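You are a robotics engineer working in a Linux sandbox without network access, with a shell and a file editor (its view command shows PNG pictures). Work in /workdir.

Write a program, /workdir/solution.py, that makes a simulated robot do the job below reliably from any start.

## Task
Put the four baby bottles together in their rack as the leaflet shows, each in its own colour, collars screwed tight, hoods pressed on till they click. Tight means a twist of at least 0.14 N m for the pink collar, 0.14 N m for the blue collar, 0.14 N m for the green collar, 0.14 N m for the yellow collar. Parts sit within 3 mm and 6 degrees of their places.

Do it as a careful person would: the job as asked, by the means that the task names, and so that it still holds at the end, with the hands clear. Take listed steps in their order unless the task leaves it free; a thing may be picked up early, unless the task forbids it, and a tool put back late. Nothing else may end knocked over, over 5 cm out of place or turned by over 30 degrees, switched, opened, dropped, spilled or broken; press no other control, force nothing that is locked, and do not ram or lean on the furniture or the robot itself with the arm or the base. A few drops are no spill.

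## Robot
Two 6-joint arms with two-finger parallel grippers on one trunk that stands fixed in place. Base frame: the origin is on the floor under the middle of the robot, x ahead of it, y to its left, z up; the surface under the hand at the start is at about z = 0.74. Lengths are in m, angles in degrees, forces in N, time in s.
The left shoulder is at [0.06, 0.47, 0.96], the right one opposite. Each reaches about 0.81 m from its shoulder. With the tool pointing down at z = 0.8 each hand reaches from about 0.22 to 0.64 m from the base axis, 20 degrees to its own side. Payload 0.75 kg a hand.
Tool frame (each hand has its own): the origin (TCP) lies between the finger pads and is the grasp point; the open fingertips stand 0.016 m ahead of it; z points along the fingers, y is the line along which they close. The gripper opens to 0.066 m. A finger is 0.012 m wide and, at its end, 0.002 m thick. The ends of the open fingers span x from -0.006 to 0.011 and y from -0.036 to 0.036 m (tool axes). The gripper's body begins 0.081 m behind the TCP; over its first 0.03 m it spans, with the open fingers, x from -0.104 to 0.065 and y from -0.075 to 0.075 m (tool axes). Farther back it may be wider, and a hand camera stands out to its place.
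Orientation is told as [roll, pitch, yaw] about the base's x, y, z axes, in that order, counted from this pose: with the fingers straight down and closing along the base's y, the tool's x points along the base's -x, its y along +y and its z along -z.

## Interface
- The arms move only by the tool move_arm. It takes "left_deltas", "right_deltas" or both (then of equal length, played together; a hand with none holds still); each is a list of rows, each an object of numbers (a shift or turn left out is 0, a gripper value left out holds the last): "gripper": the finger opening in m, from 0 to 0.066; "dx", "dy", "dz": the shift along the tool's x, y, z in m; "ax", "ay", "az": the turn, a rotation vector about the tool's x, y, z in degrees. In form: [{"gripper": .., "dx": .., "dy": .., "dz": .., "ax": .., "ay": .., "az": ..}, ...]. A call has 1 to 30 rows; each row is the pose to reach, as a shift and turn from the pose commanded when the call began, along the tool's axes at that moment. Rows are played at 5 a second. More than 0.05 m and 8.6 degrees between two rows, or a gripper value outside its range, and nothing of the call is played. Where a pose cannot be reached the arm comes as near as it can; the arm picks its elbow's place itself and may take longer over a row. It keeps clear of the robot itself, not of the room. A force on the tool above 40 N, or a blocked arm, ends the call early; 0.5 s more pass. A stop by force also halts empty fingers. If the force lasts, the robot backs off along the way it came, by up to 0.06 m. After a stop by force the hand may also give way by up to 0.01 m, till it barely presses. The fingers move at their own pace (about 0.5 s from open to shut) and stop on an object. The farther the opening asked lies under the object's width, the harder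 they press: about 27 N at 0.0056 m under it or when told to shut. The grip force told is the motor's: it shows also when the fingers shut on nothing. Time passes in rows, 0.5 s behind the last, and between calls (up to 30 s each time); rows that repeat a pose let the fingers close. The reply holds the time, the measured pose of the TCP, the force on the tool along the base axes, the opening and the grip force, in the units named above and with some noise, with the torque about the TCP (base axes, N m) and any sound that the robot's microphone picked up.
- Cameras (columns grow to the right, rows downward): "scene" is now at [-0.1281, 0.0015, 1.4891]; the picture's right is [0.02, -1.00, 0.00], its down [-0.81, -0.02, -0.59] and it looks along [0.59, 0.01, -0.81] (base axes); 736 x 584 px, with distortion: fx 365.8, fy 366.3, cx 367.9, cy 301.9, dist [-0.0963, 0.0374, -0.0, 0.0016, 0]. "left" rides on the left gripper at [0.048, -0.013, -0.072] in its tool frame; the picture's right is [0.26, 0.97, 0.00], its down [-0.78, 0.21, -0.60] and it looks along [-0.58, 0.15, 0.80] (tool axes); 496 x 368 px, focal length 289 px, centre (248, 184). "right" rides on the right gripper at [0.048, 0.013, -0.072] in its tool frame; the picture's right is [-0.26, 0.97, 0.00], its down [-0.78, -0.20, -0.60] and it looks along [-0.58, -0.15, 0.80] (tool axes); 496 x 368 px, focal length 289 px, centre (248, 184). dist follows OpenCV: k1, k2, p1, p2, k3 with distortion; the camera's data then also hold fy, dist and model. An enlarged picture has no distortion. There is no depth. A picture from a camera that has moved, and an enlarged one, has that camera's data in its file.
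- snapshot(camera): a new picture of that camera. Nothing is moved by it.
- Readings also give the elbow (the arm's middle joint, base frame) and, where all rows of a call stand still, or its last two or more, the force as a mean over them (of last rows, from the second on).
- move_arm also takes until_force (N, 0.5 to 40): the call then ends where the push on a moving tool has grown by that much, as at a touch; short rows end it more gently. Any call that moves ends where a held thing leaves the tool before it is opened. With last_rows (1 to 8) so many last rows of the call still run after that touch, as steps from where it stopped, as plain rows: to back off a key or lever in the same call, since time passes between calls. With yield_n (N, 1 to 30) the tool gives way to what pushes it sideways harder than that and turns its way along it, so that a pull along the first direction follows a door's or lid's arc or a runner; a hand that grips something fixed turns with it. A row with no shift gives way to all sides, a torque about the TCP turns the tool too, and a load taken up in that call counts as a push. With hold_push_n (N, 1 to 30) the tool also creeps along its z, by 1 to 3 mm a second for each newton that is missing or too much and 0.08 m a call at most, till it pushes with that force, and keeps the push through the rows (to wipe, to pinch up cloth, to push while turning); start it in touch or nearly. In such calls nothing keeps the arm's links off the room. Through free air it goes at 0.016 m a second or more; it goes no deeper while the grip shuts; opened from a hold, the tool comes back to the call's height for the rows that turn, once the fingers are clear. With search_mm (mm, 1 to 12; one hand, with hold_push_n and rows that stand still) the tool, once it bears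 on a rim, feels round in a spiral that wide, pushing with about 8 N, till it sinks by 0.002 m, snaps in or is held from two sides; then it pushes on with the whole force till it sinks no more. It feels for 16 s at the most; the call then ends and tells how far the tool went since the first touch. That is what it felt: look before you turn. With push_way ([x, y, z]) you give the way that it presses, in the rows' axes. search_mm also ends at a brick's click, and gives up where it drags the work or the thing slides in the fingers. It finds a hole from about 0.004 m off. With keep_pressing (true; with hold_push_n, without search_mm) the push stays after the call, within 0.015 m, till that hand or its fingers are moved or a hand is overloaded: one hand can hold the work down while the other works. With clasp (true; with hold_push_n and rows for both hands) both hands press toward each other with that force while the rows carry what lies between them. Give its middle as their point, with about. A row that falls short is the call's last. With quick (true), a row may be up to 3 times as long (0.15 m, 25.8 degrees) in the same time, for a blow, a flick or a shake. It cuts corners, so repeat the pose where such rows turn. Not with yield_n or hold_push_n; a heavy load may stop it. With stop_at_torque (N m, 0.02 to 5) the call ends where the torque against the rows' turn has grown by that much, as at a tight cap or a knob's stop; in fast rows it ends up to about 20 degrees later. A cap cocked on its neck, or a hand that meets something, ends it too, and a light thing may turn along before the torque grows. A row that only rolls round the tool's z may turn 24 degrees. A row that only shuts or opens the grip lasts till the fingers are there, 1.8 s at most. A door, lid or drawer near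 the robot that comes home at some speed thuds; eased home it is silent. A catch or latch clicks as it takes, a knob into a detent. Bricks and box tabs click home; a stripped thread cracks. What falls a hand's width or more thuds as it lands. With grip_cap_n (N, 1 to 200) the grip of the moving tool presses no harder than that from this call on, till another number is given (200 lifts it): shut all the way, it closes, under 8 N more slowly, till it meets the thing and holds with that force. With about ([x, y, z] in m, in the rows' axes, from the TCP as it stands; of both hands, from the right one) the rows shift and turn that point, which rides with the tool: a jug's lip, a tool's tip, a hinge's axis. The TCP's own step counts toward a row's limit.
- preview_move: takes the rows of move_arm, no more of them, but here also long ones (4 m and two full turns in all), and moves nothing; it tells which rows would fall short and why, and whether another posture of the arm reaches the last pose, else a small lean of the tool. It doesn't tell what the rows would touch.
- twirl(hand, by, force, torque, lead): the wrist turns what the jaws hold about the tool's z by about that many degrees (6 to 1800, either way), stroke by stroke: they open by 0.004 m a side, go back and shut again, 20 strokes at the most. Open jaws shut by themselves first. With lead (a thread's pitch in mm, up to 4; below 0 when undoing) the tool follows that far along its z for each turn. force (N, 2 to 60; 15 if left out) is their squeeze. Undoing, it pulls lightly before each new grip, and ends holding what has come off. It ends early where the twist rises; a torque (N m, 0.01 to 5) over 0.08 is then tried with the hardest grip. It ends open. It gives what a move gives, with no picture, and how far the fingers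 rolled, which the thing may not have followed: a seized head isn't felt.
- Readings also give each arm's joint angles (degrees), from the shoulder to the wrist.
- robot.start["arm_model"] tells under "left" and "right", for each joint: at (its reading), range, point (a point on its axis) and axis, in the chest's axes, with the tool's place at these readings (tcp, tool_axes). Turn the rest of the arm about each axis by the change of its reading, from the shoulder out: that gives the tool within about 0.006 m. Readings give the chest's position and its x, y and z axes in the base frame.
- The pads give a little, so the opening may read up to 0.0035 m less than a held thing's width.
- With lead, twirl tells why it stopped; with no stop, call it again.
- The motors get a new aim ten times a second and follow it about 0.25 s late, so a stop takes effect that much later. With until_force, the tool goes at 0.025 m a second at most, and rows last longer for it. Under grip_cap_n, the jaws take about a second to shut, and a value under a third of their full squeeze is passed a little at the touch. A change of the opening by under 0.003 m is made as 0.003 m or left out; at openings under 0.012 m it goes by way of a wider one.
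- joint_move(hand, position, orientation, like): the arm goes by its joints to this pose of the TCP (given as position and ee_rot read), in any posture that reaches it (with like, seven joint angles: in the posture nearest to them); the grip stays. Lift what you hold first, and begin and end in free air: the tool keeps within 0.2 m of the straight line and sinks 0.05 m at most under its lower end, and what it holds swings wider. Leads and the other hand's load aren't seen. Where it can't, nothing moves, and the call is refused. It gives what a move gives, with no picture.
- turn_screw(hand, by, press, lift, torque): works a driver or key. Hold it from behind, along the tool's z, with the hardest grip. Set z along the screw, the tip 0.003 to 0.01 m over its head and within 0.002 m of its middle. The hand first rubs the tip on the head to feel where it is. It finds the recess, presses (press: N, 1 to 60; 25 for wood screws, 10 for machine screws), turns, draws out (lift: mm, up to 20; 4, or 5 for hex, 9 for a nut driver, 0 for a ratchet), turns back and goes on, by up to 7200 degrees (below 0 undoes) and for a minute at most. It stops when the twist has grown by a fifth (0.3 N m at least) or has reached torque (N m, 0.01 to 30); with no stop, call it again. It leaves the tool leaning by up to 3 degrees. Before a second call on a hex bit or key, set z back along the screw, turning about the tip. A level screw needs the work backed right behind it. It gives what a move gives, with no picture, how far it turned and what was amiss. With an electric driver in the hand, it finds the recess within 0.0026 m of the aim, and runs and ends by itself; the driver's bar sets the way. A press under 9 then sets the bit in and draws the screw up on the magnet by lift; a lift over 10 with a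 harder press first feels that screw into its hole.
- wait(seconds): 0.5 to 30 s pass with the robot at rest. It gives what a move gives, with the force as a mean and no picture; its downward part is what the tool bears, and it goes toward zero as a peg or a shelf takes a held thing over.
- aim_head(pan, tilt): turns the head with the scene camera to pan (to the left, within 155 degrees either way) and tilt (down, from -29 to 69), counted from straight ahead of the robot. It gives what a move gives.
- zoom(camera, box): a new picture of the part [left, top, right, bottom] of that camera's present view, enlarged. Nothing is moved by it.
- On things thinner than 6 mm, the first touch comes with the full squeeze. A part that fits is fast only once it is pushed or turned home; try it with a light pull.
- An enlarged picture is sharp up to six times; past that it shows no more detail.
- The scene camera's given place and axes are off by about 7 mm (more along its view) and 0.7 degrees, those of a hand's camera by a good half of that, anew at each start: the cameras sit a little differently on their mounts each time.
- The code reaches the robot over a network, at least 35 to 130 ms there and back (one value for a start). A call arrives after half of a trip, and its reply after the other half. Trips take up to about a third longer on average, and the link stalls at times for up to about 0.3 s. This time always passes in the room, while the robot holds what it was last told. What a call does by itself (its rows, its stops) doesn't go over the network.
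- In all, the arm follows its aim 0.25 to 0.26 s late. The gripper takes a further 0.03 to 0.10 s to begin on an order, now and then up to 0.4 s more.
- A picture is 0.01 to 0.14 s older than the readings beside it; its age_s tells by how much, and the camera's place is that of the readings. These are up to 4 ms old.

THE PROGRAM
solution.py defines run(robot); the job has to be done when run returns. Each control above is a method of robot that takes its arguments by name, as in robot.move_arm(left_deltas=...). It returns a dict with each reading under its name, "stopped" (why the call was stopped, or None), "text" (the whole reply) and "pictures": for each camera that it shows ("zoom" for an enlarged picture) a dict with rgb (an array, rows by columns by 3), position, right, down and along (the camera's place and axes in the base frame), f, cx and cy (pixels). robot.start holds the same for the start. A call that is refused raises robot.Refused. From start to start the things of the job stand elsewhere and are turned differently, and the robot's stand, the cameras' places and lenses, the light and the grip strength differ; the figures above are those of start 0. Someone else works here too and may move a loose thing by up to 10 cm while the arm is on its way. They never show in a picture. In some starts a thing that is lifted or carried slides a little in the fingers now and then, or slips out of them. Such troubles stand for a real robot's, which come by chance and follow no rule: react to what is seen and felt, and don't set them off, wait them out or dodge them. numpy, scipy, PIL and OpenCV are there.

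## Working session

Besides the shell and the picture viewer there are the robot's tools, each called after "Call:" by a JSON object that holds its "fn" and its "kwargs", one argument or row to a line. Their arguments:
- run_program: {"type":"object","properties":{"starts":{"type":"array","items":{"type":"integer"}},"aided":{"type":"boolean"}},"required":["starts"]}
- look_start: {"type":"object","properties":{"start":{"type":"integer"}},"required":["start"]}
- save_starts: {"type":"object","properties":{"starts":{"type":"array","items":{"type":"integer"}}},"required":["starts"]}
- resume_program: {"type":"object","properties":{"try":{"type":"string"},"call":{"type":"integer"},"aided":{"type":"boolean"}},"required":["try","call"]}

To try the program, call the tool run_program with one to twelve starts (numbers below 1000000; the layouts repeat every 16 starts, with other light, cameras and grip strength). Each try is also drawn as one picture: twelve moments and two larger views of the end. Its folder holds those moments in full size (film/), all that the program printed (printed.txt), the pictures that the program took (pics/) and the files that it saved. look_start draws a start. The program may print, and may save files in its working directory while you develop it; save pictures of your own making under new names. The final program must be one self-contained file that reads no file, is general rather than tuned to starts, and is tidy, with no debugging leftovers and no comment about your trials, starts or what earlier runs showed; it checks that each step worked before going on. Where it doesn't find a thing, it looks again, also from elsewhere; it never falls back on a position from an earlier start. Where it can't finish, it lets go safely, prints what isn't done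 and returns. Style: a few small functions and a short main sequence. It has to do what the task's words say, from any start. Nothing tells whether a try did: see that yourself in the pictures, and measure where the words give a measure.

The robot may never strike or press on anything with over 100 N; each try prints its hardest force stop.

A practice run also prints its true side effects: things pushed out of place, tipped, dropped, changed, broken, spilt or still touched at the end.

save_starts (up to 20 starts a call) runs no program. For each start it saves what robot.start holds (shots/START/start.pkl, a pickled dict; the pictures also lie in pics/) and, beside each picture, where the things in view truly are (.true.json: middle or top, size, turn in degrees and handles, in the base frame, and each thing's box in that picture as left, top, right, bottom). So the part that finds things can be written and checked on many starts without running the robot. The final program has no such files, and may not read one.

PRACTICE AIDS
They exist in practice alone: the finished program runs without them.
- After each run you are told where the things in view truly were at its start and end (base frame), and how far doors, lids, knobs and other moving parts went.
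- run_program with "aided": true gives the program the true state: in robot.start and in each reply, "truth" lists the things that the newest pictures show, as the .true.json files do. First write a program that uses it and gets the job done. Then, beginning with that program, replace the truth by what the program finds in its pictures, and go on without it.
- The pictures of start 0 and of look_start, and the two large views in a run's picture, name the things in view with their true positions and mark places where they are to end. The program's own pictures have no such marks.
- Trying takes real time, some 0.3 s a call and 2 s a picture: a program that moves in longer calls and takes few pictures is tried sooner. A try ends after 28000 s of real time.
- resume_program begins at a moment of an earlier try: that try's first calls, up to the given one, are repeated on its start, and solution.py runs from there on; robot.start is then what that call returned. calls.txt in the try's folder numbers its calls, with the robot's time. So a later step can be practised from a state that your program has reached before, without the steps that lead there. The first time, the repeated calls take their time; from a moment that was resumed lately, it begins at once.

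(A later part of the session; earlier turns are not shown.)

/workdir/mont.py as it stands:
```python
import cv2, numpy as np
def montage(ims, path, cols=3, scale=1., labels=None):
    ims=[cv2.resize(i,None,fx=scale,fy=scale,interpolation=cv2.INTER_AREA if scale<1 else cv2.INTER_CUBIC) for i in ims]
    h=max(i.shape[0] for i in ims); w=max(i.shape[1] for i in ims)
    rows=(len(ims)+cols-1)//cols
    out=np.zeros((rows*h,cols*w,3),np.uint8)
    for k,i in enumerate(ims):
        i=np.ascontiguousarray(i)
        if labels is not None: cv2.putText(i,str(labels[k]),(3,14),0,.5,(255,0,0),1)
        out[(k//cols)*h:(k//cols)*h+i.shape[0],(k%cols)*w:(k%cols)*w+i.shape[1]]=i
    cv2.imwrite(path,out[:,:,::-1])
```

```bash
cd /workdir && cat src/i_work.py src/z_main.py dbg.py dev.py
```

```text
# ---------------------------------------------------------------- drawing the rack within reach

WALL = Grip(0.007, 0.006, 20)


def rack_goal(bench):
    """A place near the table's edge, as near to the robot's middle as the trays leave room for."""
    rack, ys = bench.rack.p, np.array([part.middle[1] for part in bench.loose])
    right, left = ys[ys < rack[1]].max(initial=-1) + 0.15, ys[ys > rack[1]].min(initial=1) - 0.15
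    return Pose([bench.edge + 0.085, np.clip(0, right, left) if right < left else (right + left) / 2, rack[2]])


def pinch_plan(bench, goal):
    """The arm, a ring's colour, and a pinch on that ring's wall by which the rack can be drawn to the goal."""
    shift, options = goal @ bench.rack.inv(), []
    for arm, (colour, (ring,)), tilt in itertools.product(bench.rig.arms, bench.stacks.items(), range(0, 56, 5)):
        grasps = [grasp for side in (-1, 1) for grasp in all_round(ring.pose, tool_on(WALL.height, tilt).shifted([0, side * 0.029, 0]))]
        costs = pose_costs(arm, grasps, spread_for(WALL), bench.things(ring))
        costs += pose_costs(arm, [shift @ grasp for grasp in grasps], spread_for(WALL), bench.loose)
        options += [(cost + 0.15 * abs(tilt - 10), arm, colour, grasp) for cost, grasp in zip(costs, grasps) if cost < np.inf]
    for _, arm, colour, grasp in sorted(options, key=lambda option: option[0])[:100]:
        first, last = arm.posture(grasp), arm.posture(shift @ grasp)
        if first is not None and last is not None and abs(last - first).max() < 120:
            return arm, colour, bench.rack.inv() @ grasp
    raise Trouble('the rack is out of reach')


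def draw_rack(bench):
    """Slides the empty rack to where both hands reach all of its rings."""
    for _ in range(4):
        goal = rack_goal(bench)
        note('rack', None, None, bench.rack.p, heading(bench.rack.R[:, 0]), goal.p, bench.edge)
        if norm(goal.p - bench.rack.p) < 0.018:
            return
        arm, colour, tool = pinch_plan(bench, goal)
        bench.go(arm, viewpoint(arm, (bench.rack @ tool).shifted(UP * 0.09), bench.stacks[colour][0]), OPEN)
        locate(bench, arm.look(), colour)
        rack, ring = bench.rack, bench.stacks[colour][0]
        arm.move(arm.within_reach((rack @ tool).shifted(UP * 0.07)))
        take_hold(arm, ring, WALL, rack @ tool, UP * 0.022, bench.things(ring))
        arm.held = None
        arm.move(*[Pose(rack.p + share * (goal.p - rack.p) * [1, 1, 0], turn(turn_of(rack.R) * (1 - share))) @ tool
                   for share in np.linspace(0.1, 1, 10)], step=0.008)
        note('drawn', None, None, arm.side, round(180 - tool.lean), (arm.pose.p - (goal @ tool).p) * 1000, arm.force, arm.held_width, arm.width)
        let_go(arm, 0.04)
        bench.survey()


# ---------------------------------------------------------------- screwing and pressing

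LEDGE = 0.0135  # the step of a collar above its foot: the fingertips bear on it, and later the hood
THREAD = 0.0055  # how far a collar goes down till it seats
PITCH = 0.004
TIGHT = 0.2  # N m as read, which leaves a margin for the reading's friction and noise


def bearing(height, tilt):
    """The tool's pose in a part's axes in which its fingertips bear on a face at this height."""
    tool = tool_on(height, tilt)
    tip = tool.out(np.array([PAD[0] + min(tilt, 10) * 0.0004, 0, 0.016]))
    return tool.shifted(-tip * [1, 1, 0])


def stroke_plan(bench, colour):
    """The arm, the tool's pose on the collar, and the angles of the longest stroke round the bottle."""
    stack, options = bench.stacks[colour], []
    for arm, tilt in itertools.product(bench.rig.arms, range(0, 31, 5)):
        tool, middle = bearing(LEDGE, tilt), heading(stack[-1].pose.p - arm.shoulder)
        for half in range(120, 19, -10):
            angles = middle + np.arange(half, -half - 1, -5)
            poses = [Pose(stack[-1].pose.p, turn(UP * angle)) @ tool for angle in angles[::2]]
            if max(map(arm.stretch, poses)) < 0.588:
                cost = pose_costs(arm, poses, 0.05, bench.things(*stack), lift=0).max()
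                if cost < 20 and all(arm.posture(pose) is not None for pose in (poses[0], poses[-1])):
                    options.append((300 / half + 0.4 * tilt + 0.3 * cost, arm, tool, angles))
                    break
    if not options:
        raise Trouble(f'the {stack[-1]} is out of reach')
    return min(options, key=lambda option: option[0])[1:]


def grip_collar(arm, pose):
    """Sets the fingertips on the collar's step and grips what stands above it."""
    for _ in range(3):
        arm.move(pose.shifted(UP * 0.009))
        arm.grip(0.0505, grip_cap_n=200)
        arm.settle(pose.shifted(UP * 0.009), 0.001, 3)
        arm.move(pose, step=0.005)
        arm.move(pose, push=3)
        arm.grip(0, grip_cap_n=200)
        note('ledge', None, None, (arm.pose.p - pose.p) * 1000, arm.width, arm.force)
        if 0.04 < arm.width < 0.047:
            return
        arm.grip(0.056)
    raise Trouble('the fingers do not find the collar\'s step')


def stroke(arm, poses, push):
    """Turns the collar through the poses, pressing the bottle into its ring so that it does not turn along.
    Gives the number of poses passed and the twist at the end."""
    arm.move(poses[0], push=push / 2)
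    arm.move(poses[0], push=push)
    for first in range(1, len(poses), 8):
        reply = arm.move(*poses[first:first + 8], push=push, stop_at_torque=0.25)
        note('turn', None, None, first, push, (arm.pose.p - poses[first:first + 8][-1].p) * 1000, round(arm.twist, 2), arm.force, arm.width, reply['stopped'])
        if reply['stopped'] or -arm.twist > TIGHT + 0.05:
            break
    return min(first + 8, len(poses)) - 1, -arm.twist


def screw(bench, colour):
    """Screws a collar down, stroke by stroke, till it is tight."""
    arm, tool, angles = stroke_plan(bench, colour)
    hover = Pose(bench.stacks[colour][-1].pose.p + UP * 0.06, turn(UP * angles.mean())) @ tool
    bench.go(arm, viewpoint(arm, hover, bench.stacks[colour][-1]), OPEN)
    locate(bench, arm.look(), colour)
    *_, teat, collar = bench.stacks[colour]
    seated = np.r_[collar.pose.p[:2], teat.pose.p[2] + SEATS['collar'] - THREAD]
    note('strokes', None, collar, arm.side, round(180 - tool.lean), len(angles) * 5 - 5)
    arm.move(hover)
    turned, foot = 0, collar.pose.p[2]
    while turned < 1300:
        heights = np.maximum(foot - np.arange(len(angles)) * PITCH / 72, seated[2])
        poses = [Pose([*seated[:2], z], turn(UP * angle)) @ tool for z, angle in zip(heights, angles)]
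        arm.move(*[pose.shifted(UP * 0.011) for pose in poses[len(poses) // 2 if not turned else passed::-4]])
        grip_collar(arm, poses[0])
        passed, twist = stroke(arm, poses, 12 if turned + 5 * len(angles) < 400 else 24 if turned < 800 else 30)
        turned, foot = turned + 5 * passed, heights[passed]
        above = (arm.pose @ tool.inv()).p[2] - seated[2]
        note('stroke', None, None, turned, round(above * 1000, 1), round(twist, 2))
        let_go(arm, 0.009, 0.054)
        if twist > TIGHT and above < 0.0025:
            bench.stacks[colour][-1] = collar.at(Pose(seated))
            bench.done.add(str(collar))
            return
    raise Trouble(f'the {collar} does not get tight')


def press(bench, colour):
    """Presses a hood down with the fingertips till it clicks."""
    rig, stack, options = bench.rig, bench.stacks[colour], []
    for arm, tilt in itertools.product(rig.arms, range(0, 41, 5)):
        poses = all_round(stack[-1].pose, bearing(stack[-1].shape.height, tilt))
        cost, pose = cheapest(arm, poses, pose_costs(arm, poses, 0.016, bench.things(*stack)))
        options.append((cost + 0.4 * tilt - 2 * (not arm.parked), arm, pose))
    _, arm, pose = min(options, key=lambda option: option[0])
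    if pose is None:
        raise Trouble(f'the {stack[-1]} is out of reach')
    foot = stack[-1].pose.p
    bench.go(arm, viewpoint(arm, pose.shifted(UP * 0.03), stack[-1]), OPEN)
    locate(bench, arm.look(), colour)
    pose, clicks = pose.shifted(bench.stacks[colour][-1].pose.p - foot), rig.clicks
    arm.move(pose.shifted(UP * 0.01))
    arm.grip(0.016, grip_cap_n=200)
    arm.settle(pose.shifted(UP * 0.01), 0.0015, 3)
    arm.move(pose, step=0.005)
    for push in (6, 12, 18, 24, 29, 33):
        stopped = arm.move(pose, pose, push=push)['stopped']
        note('press', None, None, arm.side, round(180 - pose.lean), push, (arm.pose.p - pose.p) * 1000, arm.force, rig.clicks - clicks, stopped)
        if stopped or rig.clicks > clicks:
            break
    arm.move(pose, pose.shifted(UP * 0.03), step=0.01)
    if rig.clicks == clicks:
        raise Trouble(f'the {stack[-1]} does not click')
    bench.done.add(str(stack[-1]))


# ---------------------------------------------------------------- the job

ORDER = ('ring', 'bottle', 'vent', 'teat', 'collar', 'hood')
FASTEN = dict(collar=screw, hood=press)


def unfastened(bench, colour):
    top = bench.stacks[colour][-1]
    return top.kind in FASTEN and str(top) not in bench.done


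def search(bench, kind, colours):
    """Looks for a missing part: on the stacks, and with the hands' cameras all over the table."""
    bench.decoys = []
    for colour in colours:
        seat = seat_of(bench, kind, colour).p
        arm = min(bench.rig.arms, key=lambda arm: norm(arm.shoulder - seat))
        bench.go(arm, arm.within_reach(arm.facing(seat + UP * (SHAPES[kind].height + 0.04), 10)))
        if check_seat(bench, arm, kind, colour) or bench.askew:
            return
    for arm, (x, y) in itertools.product(bench.rig.arms, ((0.2, 0.05), (0.1, 0.22), (0.2, 0.35), (0.1, 0.5))):
        bench.go(arm, arm.within_reach(arm.facing(np.array([bench.edge + x, np.sign(arm.shoulder[1]) * y, 1.0]), -10)), OPEN)
        bench.loose += find_parts([arm.look()], {(kind, kind if kind in TINTS else c) for c in colours}, bench.things(), bench.span)
        note('search', arm.view, bench.things())
        if bench.find(kind, colours):
            return
    raise Trouble(f'no {kind} is to be seen')


def next_move(bench, kind):
    """Does the next thing for this step of the leaflet. Gives False if there is nothing left."""
    for colour in COLOURS:
        if bench.stacks[colour][-1].kind == kind and unfastened(bench, colour):
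            FASTEN[kind](bench, colour)
            return True
    colours = [c for c in COLOURS if len(bench.stacks[c]) == ORDER.index(kind) and not unfastened(bench, c)]
    if colours:
        if bench.carrier() or bench.find(kind, colours):
            arm = bench.carrier() or take(bench, bench.find(kind, colours), colours)
            put(bench, arm if held_from_above(arm) else hand_over(bench, arm, colours), colours)
        else:
            search(bench, kind, colours)
    return bool(colours)


def recover(bench, give_up):
    """Frees the hands after a trouble and looks anew; a part that is still held is set down only on giving up."""
    for arm in bench.rig.arms:
        if not arm.held and not arm.parked:
            let_go(arm, 0.02)
        elif arm.held and give_up:
            set_down(bench, arm)
    bench.survey()


def persist(bench, work, troubles):
    """Repeats the work as long as it says there is more, through up to this many troubles."""
    in_a_row = 0
    while troubles and in_a_row < 6:
        try:
            if in_a_row and bench.stacks:
                recover(bench, in_a_row % 2 == 0)
            if not work(bench):
                return True
            in_a_row = 0
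        except (Trouble, bench.rig.robot.Refused) as trouble:
            print(f'Trouble: {trouble}.')
            troubles, in_a_row = troubles - 1, in_a_row + 1
    return False


def run(robot):
    bench = Bench(Rig(robot))
    if persist(bench, look_round, 3):
        persist(bench, draw_rack, 4)
        for kind in ORDER[1:]:
            persist(bench, lambda bench: next_move(bench, kind), 14)
            persist(bench, lambda bench: recover(bench, True), 3)
    for colour in COLOURS:
        stack = bench.stacks.get(colour, [None])
        lacks = [f'{stack[-1].kind} not fastened'] * (len(stack) > 1 and unfastened(bench, colour))
        lacks += [f'no {kind}' for kind in ORDER[len(stack):]]
        print(f'{colour}: ' + ('not done: ' + ', '.join(lacks) if lacks else 'done'))


# ---- debug tail
import pickle, os, time, traceback
np.set_printoptions(precision=2, suppress=True, linewidth=200)
SHOTS, DBG = [], dict(calls=0, truth=[], states={})
LOG = open('log.txt', 'w', buffering=1)
def print(*a): LOG.write(' '.join(map(str, a)) + '\n')
def plain(p): return p and (p.kind, p.colour, p.pose.p, p.pose.R, p.squash)
def unplain(t): return t and Part(t[0], t[1], Pose(t[2], t[3]), *t[4:])
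def fmt(x):
    if isinstance(x, np.ndarray): return '[' + ' '.join(f'{v:.3f}' if abs(x).max() < 1.3 else f'{v:.1f}' for v in x.ravel()) + ']'
    return f'{x:.4g}' if isinstance(x, float) else str(x)
def note(tag, view, part, *info):
    rig = DBG['rig']; parts = part if isinstance(part, list) else [part] if part else []
    extra = ''
    if view is not None and len(parts) == 1:
        T = [t for t in DBG['truth'] if parts[0].kind.replace('ring', 'rack') in t['name'] and norm(np.array(t['centre']) - parts[0].middle) < .03]
        T.sort(key=lambda t: norm(np.array(t['centre']) - parts[0].middle))
        if T: extra = f" | T d={fmt((parts[0].middle - T[0]['centre']) * 1000 + 1e-9)} tilt {T[0]['tilt']}"
    for v in view if isinstance(view, list) else [view] if view is not None else []:
        SHOTS.append(dict(tag=tag, jpg=cv2.imencode('.png', v.rgb.astype(np.uint8))[1], f=v.f, cx=v.centre[0] + .5, cy=v.centre[1] + .5, p=v.pose.p, R=v.pose.R,
                          side=v.arm and v.arm.side, q=getattr(v, 'q', None), tool=v.arm and (v.arm.pose.p, v.arm.pose.R), width=v.arm and v.arm.width, parts=[plain(p) for p in parts], truth=DBG['truth']))
    print(f"{rig.last['time_s']:.0f}s c{DBG['calls']}", f'#{len(SHOTS) - 1}' if view is not None else '', tag, parts[0] if len(parts) == 1 else '', *map(fmt, info), extra)
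class Proxy:
    def __init__(self, robot): self.real, self.start, self.Refused = robot, robot.start, robot.Refused
    def __getattr__(self, name):
        def call(**kw):
            DBG['calls'] += 1
            r = getattr(self.real, name)(**kw)
            if r.get('pictures') and 'truth' in r: DBG['truth'] = r['truth']
            heard = [l for l in r['text'].split('\n') if l.startswith('heard')]
            if heard or r.get('stopped'): print('   !', name, heard, r.get('stopped'))
            return r
        return call
def save_state(bench, tag):
    rig = bench.rig
    DBG['states'][DBG['calls']] = dict(tag=tag, errors=rig.errors, head=rig.head if not DBG['states'] else None,
        arms=[dict(errors=a.errors, aim=a.aim.copy(), strain=a.strain, held=plain(a.held), held_width=a.held_width, parked=a.parked) for a in rig.arms],
        loose=[plain(p) for p in bench.loose], holders=[plain(p) for p in bench.holders], askew=[plain(p) for p in bench.askew],
        stacks={c: [plain(p) for p in s] for c, s in bench.stacks.items()}, edge=bench.edge, done=set(bench.done), origin=bench.origin and (bench.origin.p, bench.origin.R))
    print(f"== {tag} t={rig.last['time_s']:.0f} call {DBG['calls']} cpu {time.process_time():.0f}")
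def load_state(bench, D, call):
    S, rig = D['states'][call], bench.rig
    rig.errors, rig.head = S['errors'], D['head']
    for a, s in zip(rig.arms, S['arms']): a.__dict__.update(s); a.held = unplain(s['held'])
    bench.loose, bench.holders, bench.askew = ([unplain(p) for p in S[k]] for k in ('loose', 'holders', 'askew'))
    bench.stacks = {c: [unplain(p) for p in s] for c, s in S['stacks'].items()}; bench.edge, bench.done = S['edge'], S['done']
    bench.origin = S['origin'] and Pose(*S['origin']); DBG['calls'] = call
_run, _next_move, _draw_rack, _look_round, _Bench, _Rig = run, next_move, draw_rack, look_round, Bench, Rig
class Halt(Exception): pass
def next_move(bench, kind):
    save_state(bench, kind)
    if OPT.get('until') == kind or OPT.get('moves', 1e9) <= 0: raise Halt()
    more = _next_move(bench, kind)
    if more and 'moves' in OPT: OPT['moves'] -= 1
    return more
def draw_rack(bench):
    if 'resume' in OPT and DBG['D']['states'][OPT['resume'][1]]['tag'] != 'rack': return
    save_state(bench, 'rack'); return _draw_rack(bench)
def look_round(bench):
    if 'resume' not in OPT: return _look_round(bench)
    load_state(bench, DBG['D'], OPT['resume'][1]); bench.rig.call('wait', seconds=.5)
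def Rig(robot):
    rig = _Rig.__new__(_Rig); DBG['rig'] = rig; rig.__init__(robot); return rig
def run(robot):
    proxy = Proxy(robot)
    if 'resume' in OPT:
        DBG['D'] = pickle.load(open(f"/workdir/runs/{OPT['resume'][0]}/data.pkl", 'rb')); proxy.start = DBG['D']['start']
    try: _run(proxy)
    except Halt: pass
    except Exception: print(traceback.format_exc()); __import__('sys').stdout.write('CRASH\n')
    finally: pickle.dump(dict(shots=SHOTS, states=DBG['states'], start=proxy.start, head=DBG['rig'].head), open('data.pkl', 'wb'))
import glob, pickle, json, sys
def note(tag, view, part, *info): print('  ', tag, part if not isinstance(part, list) else '', *info)
exec('\n'.join(open(f).read() for f in sorted(glob.glob('/workdir/src/*.py'))), globals())
from mont import montage
np.set_printoptions(precision=2,suppress=True,linewidth=170)
def unplain(t): return t and Part(t[0], t[1], Pose(t[2], t[3]), *t[4:])
def loadpic(path):
    p=json.load(open(path[:-4]+'.json')); p['rgb']=cv2.imread(path)[:,:,::-1].copy(); return p
def draw(view, parts, scale=1, col=(255,0,0), im=None, gap=.002):
    if im is None: im = cv2.resize(view.rgb.astype(np.uint8), None, fx=scale, fy=scale, interpolation=cv2.INTER_CUBIC)
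    for s in parts:
        for u in view.pixel(s.outline(view.pose.p,[o for o in parts if o is not s],gap)[0]):
            if np.abs(u).max() < 1e4: cv2.circle(im, tuple(int(a) for a in np.round(((u + .5) * scale - .5) * 16)), 12, col, -1, cv2.LINE_AA, 4)
    return im
def truth_parts(T):
    out=[]
    for t in T:
        n=t['name'].split(); kind={'tube':'vent'}.get(n[-1],n[-1]); col=n[0] if n[0] in COLOURS else kind
        if kind=='rack':
            R=turn([0,0,t['yaw']+90])
            out+=[Part('ring',c,Pose(np.r_[t['centre'][:2],.769-SHAPES['ring'].height]+R@[a*.045,b*.045,0])) for c,a,b in (('pink',1,1),('blue',1,-1),('green',-1,1),('yellow',-1,-1))]
        elif t['tilt']==0: out.append(Part(kind,col,Pose(np.r_[t['centre'][:2],t['foot_top_z'][0]])))
    return out
def shot_view(s):
    if 'jpg' in s: s=dict(s,rgb=cv2.imdecode(s['jpg'],1))
    v=View(s,Pose(s['p'],s['R'])); v.tag=s['tag']; v.tool=s['tool'] and Pose(*s['tool']); v.side=s['side']; v.width=s.get('width'); v.q=s.get('q'); v.parts=[unplain(p) for p in s.get('parts',[])]; v.truth=s.get('truth'); return v
def run_data(name):
    D=pickle.load(open(glob.glob(f'/workdir/runs/{name}*/data.pkl')[0] if name[-1]=='_' else f'/workdir/runs/{name}/data.pkl','rb')); return D
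def bench_of(D, call):
    class R: start=D['start']
    rig=Rig(R); bench=Bench(rig); S=D['states'][call]
    rig.errors, rig.head = S['errors'], D['head']
    for a, s in zip(rig.arms, S['arms']): a.__dict__.update(s); a.held = unplain(s['held']); a.q=a.aim.copy()
    bench.loose, bench.holders, bench.askew = ([unplain(p) for p in S[k]] for k in ('loose', 'holders', 'askew'))
    bench.stacks = {c: [unplain(p) for p in s] for c, s in S['stacks'].items()}; bench.edge, bench.done = S['edge'], S['done']
    return bench
```

```bash
cd /workdir && cat t25.py; echo ------; cat t21.py | head -80; echo -----; cat t18.py; echo ----; cat t17.py
```

```text
from t21 import *
SZ=dict(bottle=-.1,collar=-.42,hood=-.48,ring=-.22,teat=-.1,vent=0)
def model(arm,q,e):
    P=arm.real(q,e[:14])[0].turned(turn(np.r_[e[17:19],0]),arm.shoulder).shifted(e[14:17]/1000)
    return P@arm.eye(e[:14])
def solve2(run, edge=.3, floor=dict(bottle=1.5,hood=.8), base=.3, tipw=1., tipbias=(0,0,0), bt=4,br=.4,sag=.05,lee=(.5,2), headw=1., grow=.15, sz=SZ, infl=4, pre=False, drop=()):
    c,rig,marks=setup(run); arms=dict(left=rig.left,right=rig.right); N=19; H=2*N+6
    guess=np.r_[np.zeros(H),np.ravel([m.middle*1000 for m in marks])]
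    s1=np.r_[Arm.SPREAD,[bt]*3,[br]*2]; s1[6:8]=sag; sp=np.r_[s1,s1,5,5,12,.5,.5,.5]
    levels=1000*np.array([stances(m.kind,True)[0][1] for m in marks]); leeway=np.array([lee[0] if m.kind=='ring' else lee[1] for m in marks])
    obs=[]
    for n,(side,q,f,found) in enumerate(c['seen']):
        if not found or (side and (n-3)%8 in drop): continue
        W=[]
        for k,place,cov,share in found:
            m=marks[k]; d=norm(place); ray=place/d; e=edge*(2 if m.kind in('bottle','hood') else 1)
            W.append(np.linalg.cholesky(np.linalg.inv(cov*infl+floor.get(m.kind,base)**2*np.eye(3)+np.outer(ray,ray)*(e*d/m.shape.radius)**2)).T*(1 if side else headw))
        obs.append((side,q,np.array([o[0] for o in found]),np.array([o[1]*(1+sz[marks[o[0]].kind]/marks[o[0]].shape.radius/1000) for o in found]),np.array(W),f))
    groups=sorted({m.kind for m in marks}); gi=np.array([groups.index(m.kind) for m in marks]); rad=np.array([m.shape.radius for m in marks])*1000
    guess=np.r_[guess,np.zeros(len(groups))]; n=H+3*len(marks); cache={}
    def eye(side,q,x):
        e=x[:N] if side=='left' else x[N:2*N] if side else x[2*N:H]; key=(side,None if q is None else q.tobytes(),e.tobytes())
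        if key not in cache: cache[key]=model(arms[side],q,e) if side else rig.eye(e)
        return cache[key]
    def misses(x):
        mid=x[H:n].reshape(-1,3); out=[x[:H]/sp,(mid[:,2]-levels)/leeway,(x[H:n]-guess[H:n])/30,x[n:]/(grow or 1e-3)]
        for side,q,ks,pl,W,f in obs:
            d=(eye(side,q,x).into(mid[ks]/1000)-pl*(1+x[n:][gi[ks]]/rad[ks])[:,None])*1000; out.append(np.einsum('nij,nj->ni',W,d).ravel())
        for side,(f,cen,corners,pix) in c['tips'].items():
            qq=arms[side].eye(x[:14] if side=='left' else x[N:N+14]).into(corners+np.array(tipbias)/1000); out.append(((qq[:,:2]/qq[:,2:]*f+cen-pix)/tipw).ravel())
        return np.concatenate(out)
    x=guess.copy()
    for _ in range(4):
        r=misses(x); x=x+robust_step(np.array([misses(x+.01*e)-r for e in np.eye(len(x))]).T/.01,r)
    T=np.array([t[3] for t in c['tests']]); E=np.array([(eye(side,q,x).out(pl*(1+sz[kind]/SHAPES[kind].radius/1000))-t)*1000 for side,q,pl,t,kind,tag in c['tests']])
    A=np.zeros((2*len(T),3)); A[::2,0]=A[1::2,1]=1; A[::2,2]=-T[:,1]; A[1::2,2]=T[:,0]
    E[:,:2]-=(A@np.linalg.lstsq(A,E[:,:2].ravel(),rcond=None)[0]).reshape(-1,2)
    return x,E,misses(x)[-8:]*tipw
def score(name,**kw):
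    o=[solve2(r,**kw) for r in C]; S=[np.sqrt((E[:,:2]**2).sum(1).mean()) for x,E,t in o]; Z=[E[:,2].std() for x,E,t in o]; M=[E[:,2].mean() for x,E,t in o]
    print(f'{name:16s} xy',np.round(S,1),f'{np.mean(S):.2f} zstd',np.round(Z,1),f'{np.mean(Z):.2f} zmean {np.mean(M):.2f} {np.std(M):.2f}',flush=True); return o
if __name__=='__main__':
  score('old',bt=.001,br=.001,grow=0,edge=0,tipw=.3,sz={k:0 for k in SZ})
  o=score('new')
  for x,E,t in o: print('   ',x[6:8],x[25:27],x[14:19],x[33:38],t)
  score('nosag',sag=.001)
  score('nogrow',grow=0)
  score('edge0',edge=0.,grow=0)
  score('edge.15',edge=0.15,grow=0)
  score('tip.3',tipw=.3,grow=0)
  score('notip',tipw=30,grow=0)
  score('tipbias',tipbias=(0,0,-.7),grow=0)
  score('bottle3',floor=dict(bottle=3,hood=.8),grow=0)
  score('lee',lee=(.3,1),grow=0)
------
from dev import *
C=pickle.load(open('calib.pkl','rb'))
def setup(run):
    c=C[run]
    class R: start=c['start']
    rig=Rig(R); rig.head=c['head']; marks=[Part(k,col,Pose(p,Rm)) for k,col,p,Rm in c['marks']]
    return c,rig,marks
def solve(run, edge=0., px=0., floor=dict(bottle=1.5,hood=.8), base=.3, use_truth=False, tipw=.3, tipbias=(0,0,0), spread=None, kinds=None, lee=(.5,2), headw=1., grow=False, rigid=False, infl=4):
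    c,rig,marks=setup(run); arms=dict(left=rig.left,right=rig.right)
    guess=np.r_[np.zeros(34),np.ravel([m.middle*1000 for m in marks])]; sg=np.full((len(marks),3),30.)
    if use_truth:
        for k,m in enumerate(marks):
            T=[t for t in truth_parts(c['truth']) if t.kind==m.kind and norm(t.middle-m.middle)<.03]
            if T: guess[34+3*k:37+3*k]=T[0].middle*1000; sg[k]=.5
    sp=np.r_[spread if spread is not None else Arm.SPREAD, spread if spread is not None else Arm.SPREAD,5,5,8,.5,.5,.5]
    levels=1000*np.array([stances(m.kind,True)[0][1] for m in marks]); leeway=np.array([lee[0] if m.kind=='ring' else lee[1] for m in marks])
    obs=[]
    for side,q,f,found in c['seen']:
        found=[o for o in found if kinds is None or marks[o[0]].kind in kinds]
        if not found: continue
        W=[]
        for k,place,cov,share in found:
            m=marks[k]; d=norm(place); ray=place/d; e=np.hypot(edge*(2 if m.kind in('bottle','hood') else 1),px*d*1000/f)
            N=cov*infl+floor.get(m.kind,base)**2*np.eye(3)+np.outer(ray,ray)*(e*d/m.shape.radius)**2
            W.append(np.linalg.cholesky(np.linalg.inv(N)).T*(1 if side else headw))
        obs.append((side,q,np.array([o[0] for o in found]),np.array([o[1] for o in found]),np.array(W),f))
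    groups=sorted({m.kind for m in marks}); gi=np.array([groups.index(m.kind) for m in marks]); rad=np.array([m.shape.radius for m in marks])*1000
    guess=np.r_[guess,np.zeros(len(groups))]; n=34+3*len(marks)
    cache={}
    def eye(side,q,x):
        e=x[:14] if side=='left' else x[14:28] if side else x[28:34]; key=(side,None if q is None else q.tobytes(),e.tobytes())
        if key not in cache: cache[key]=arms[side].real(q,e)[0]@arms[side].eye(e) if side else rig.eye(e)
        return cache[key]
    def misses(x,raw=False):
        mid=x[34:n].reshape(-1,3); out=[x[:34]/sp,(mid[:,2]-levels)/leeway,(x[34:n]-guess[34:n])/sg.ravel(),x[n:]/(grow or 1e-3)]; R=[]
        for side,q,ks,pl,W,f in obs:
            d=(eye(side,q,x).into(mid[ks]/1000)-pl*(1+x[n:][gi[ks]]/rad[ks])[:,None])*1000; out.append(np.einsum('nij,nj->ni',W,d).ravel()); R.append((side,ks,pl,d,f))
        for side,(f,cen,corners,pix) in c['tips'].items():
            qq=arms[side].eye(x[:14] if side=='left' else x[14:28]).into(corners+np.array(tipbias)/1000); out.append(((qq[:,:2]/qq[:,2:]*f+cen-pix)/tipw).ravel())
        return R if raw else np.concatenate(out)
    x=guess.copy()
    for _ in range(4):
        r=misses(x); x=x+robust_step(np.array([misses(x+.01*e)-r for e in np.eye(len(x))]).T/.01,r)
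    errs=[(side,tag=='seat',kind,(eye(side,q,x).out(pl)-T)*1000) for side,q,pl,T,kind,tag in c['tests']]
    return x,marks,misses(x,True),errs,misses(x)[-8:]*tipw,dict(zip(groups,x[n:].round(2)))
if __name__=='__main__':
  for run in C:
    x,marks,R,errs,tip,g=solve(run,edge=.5,use_truth=True,tipw=30)
    print(run,'\n L',x[:14],'\n R',x[14:28],'\n tip px',tip)
    rows={}
    for side,ks,pl,d,f in R:
        for k,p,dd in zip(ks,pl,d): rows.setdefault((marks[k].kind,bool(side)),[]).append(dd@unit(p)/norm(p)*marks[k].shape.radius)
    print('  size bias mm',{f'{k[0]}{"" if k[1] else "H"}':(round(float(np.median(v)),2),round(float(np.std(v)),2)) for k,v in sorted(rows.items())})
    E=np.array([e[3] for e in errs]); print('  test',E.mean(0),E.std(0))
-----
from dev import *
def pts(arm, opening):
    fingers = [(PAD[0] + i * (0.0075 + 0.17 * s), side * (opening / 2 + j * (0.002 + 0.25 * s)), 0.016 - s)
               for s in (0, 0.008, 0.016, 0.025, 0.035, 0.05, 0.065, 0.08) for i in (-1, 0, 1) for j in (0, 1) for side in (-1, 1)]
    body = list(itertools.product(np.linspace(-0.104, 0.065, 18), np.linspace(-0.075, 0.075, 16), [-0.081,-.095,-.111]))
    cam=arm.mount.out(np.array(list(itertools.product(np.linspace(-.025,.025,6),np.linspace(-.025,.025,6),(0,-.015,-.03)))))
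    return dict(f=np.array(fingers),b=np.array(body),c=cam)
D=run_data('019_start5'); b=bench_of(D,56); L,R=b.rig.arms
for g,ts in ((75,(76,77,78)),(87,(88,89,90)),(94,(95,96)),(112,(113,114)),(119,(120,)),(125,(126,127))):
    G=Pose(*D['shots'][g]['tool'])
    for t in ts:
        T=Pose(*D['shots'][t]['tool']); A=pts(R,.036); B=pts(L,D['shots'][t]['width'])
        d={}
        for ka,a in A.items():
            for kb,bb in B.items():
                dist,i=cKDTree(G.out(a)).query(T.out(bb)); k=dist.argmin(); d[ka+kb]=(dist[k],a[i[k]],bb[k])
        o=sorted(d,key=lambda k:d[k][0])[:3]
        print(g,t,'angle',round(np.degrees(np.arccos(G.axis@T.axis))),[(k,round(d[k][0]*1000),(d[k][1]*1000).round().astype(int).tolist(),(d[k][2]*1000).round().astype(int).tolist()) for k in o])
----
from dev import *
ims=[]; OUT={}
for d in sorted(glob.glob('runs/006_*')+glob.glob('runs/016_*')):
    n=int(d.split('start')[1])
    D=pickle.load(open(d+'/data.pkl','rb')); T=D[0][1]
    V=[View(p,told_pose(p)) for p,_ in D[1:]]; rg=find_parts(V[1:2],ALL_PARTS[:4],[],(.25,.75)); near=min(rg,key=lambda r:r.pose.p[0]); e=table_edge(V[1],[near.pose.p[0]-.06,np.mean([r.pose.p[1] for r in rg])+.0]); span=(e,e+.42); F=find_parts(V,ALL_PARTS[4:],rg,span); H=[h for v in V[2:] for h in find_holders(v,span)]
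    pl=lambda L:[(p.kind,p.colour,p.pose.p,p.pose.R) for p in L]
    OUT[n]=dict(edge=e,rings=pl(rg),loose=pl(F),holders=pl(H))
    L=[p for p in F if p.pose.lean>30]
    print(n,round(e,3),len(F),[(p.middle.round(3).tolist(),round(heading(p.pose.axis))) for p in L])
    if L: ims.append(cv2.resize(V[2].rgb.astype(np.uint8)[90:400,30:520],None,fx=1.2,fy=1.2))
pickle.dump(OUT,open('layouts.pkl','wb'))
montage(ims,'v/a.png',3)
```

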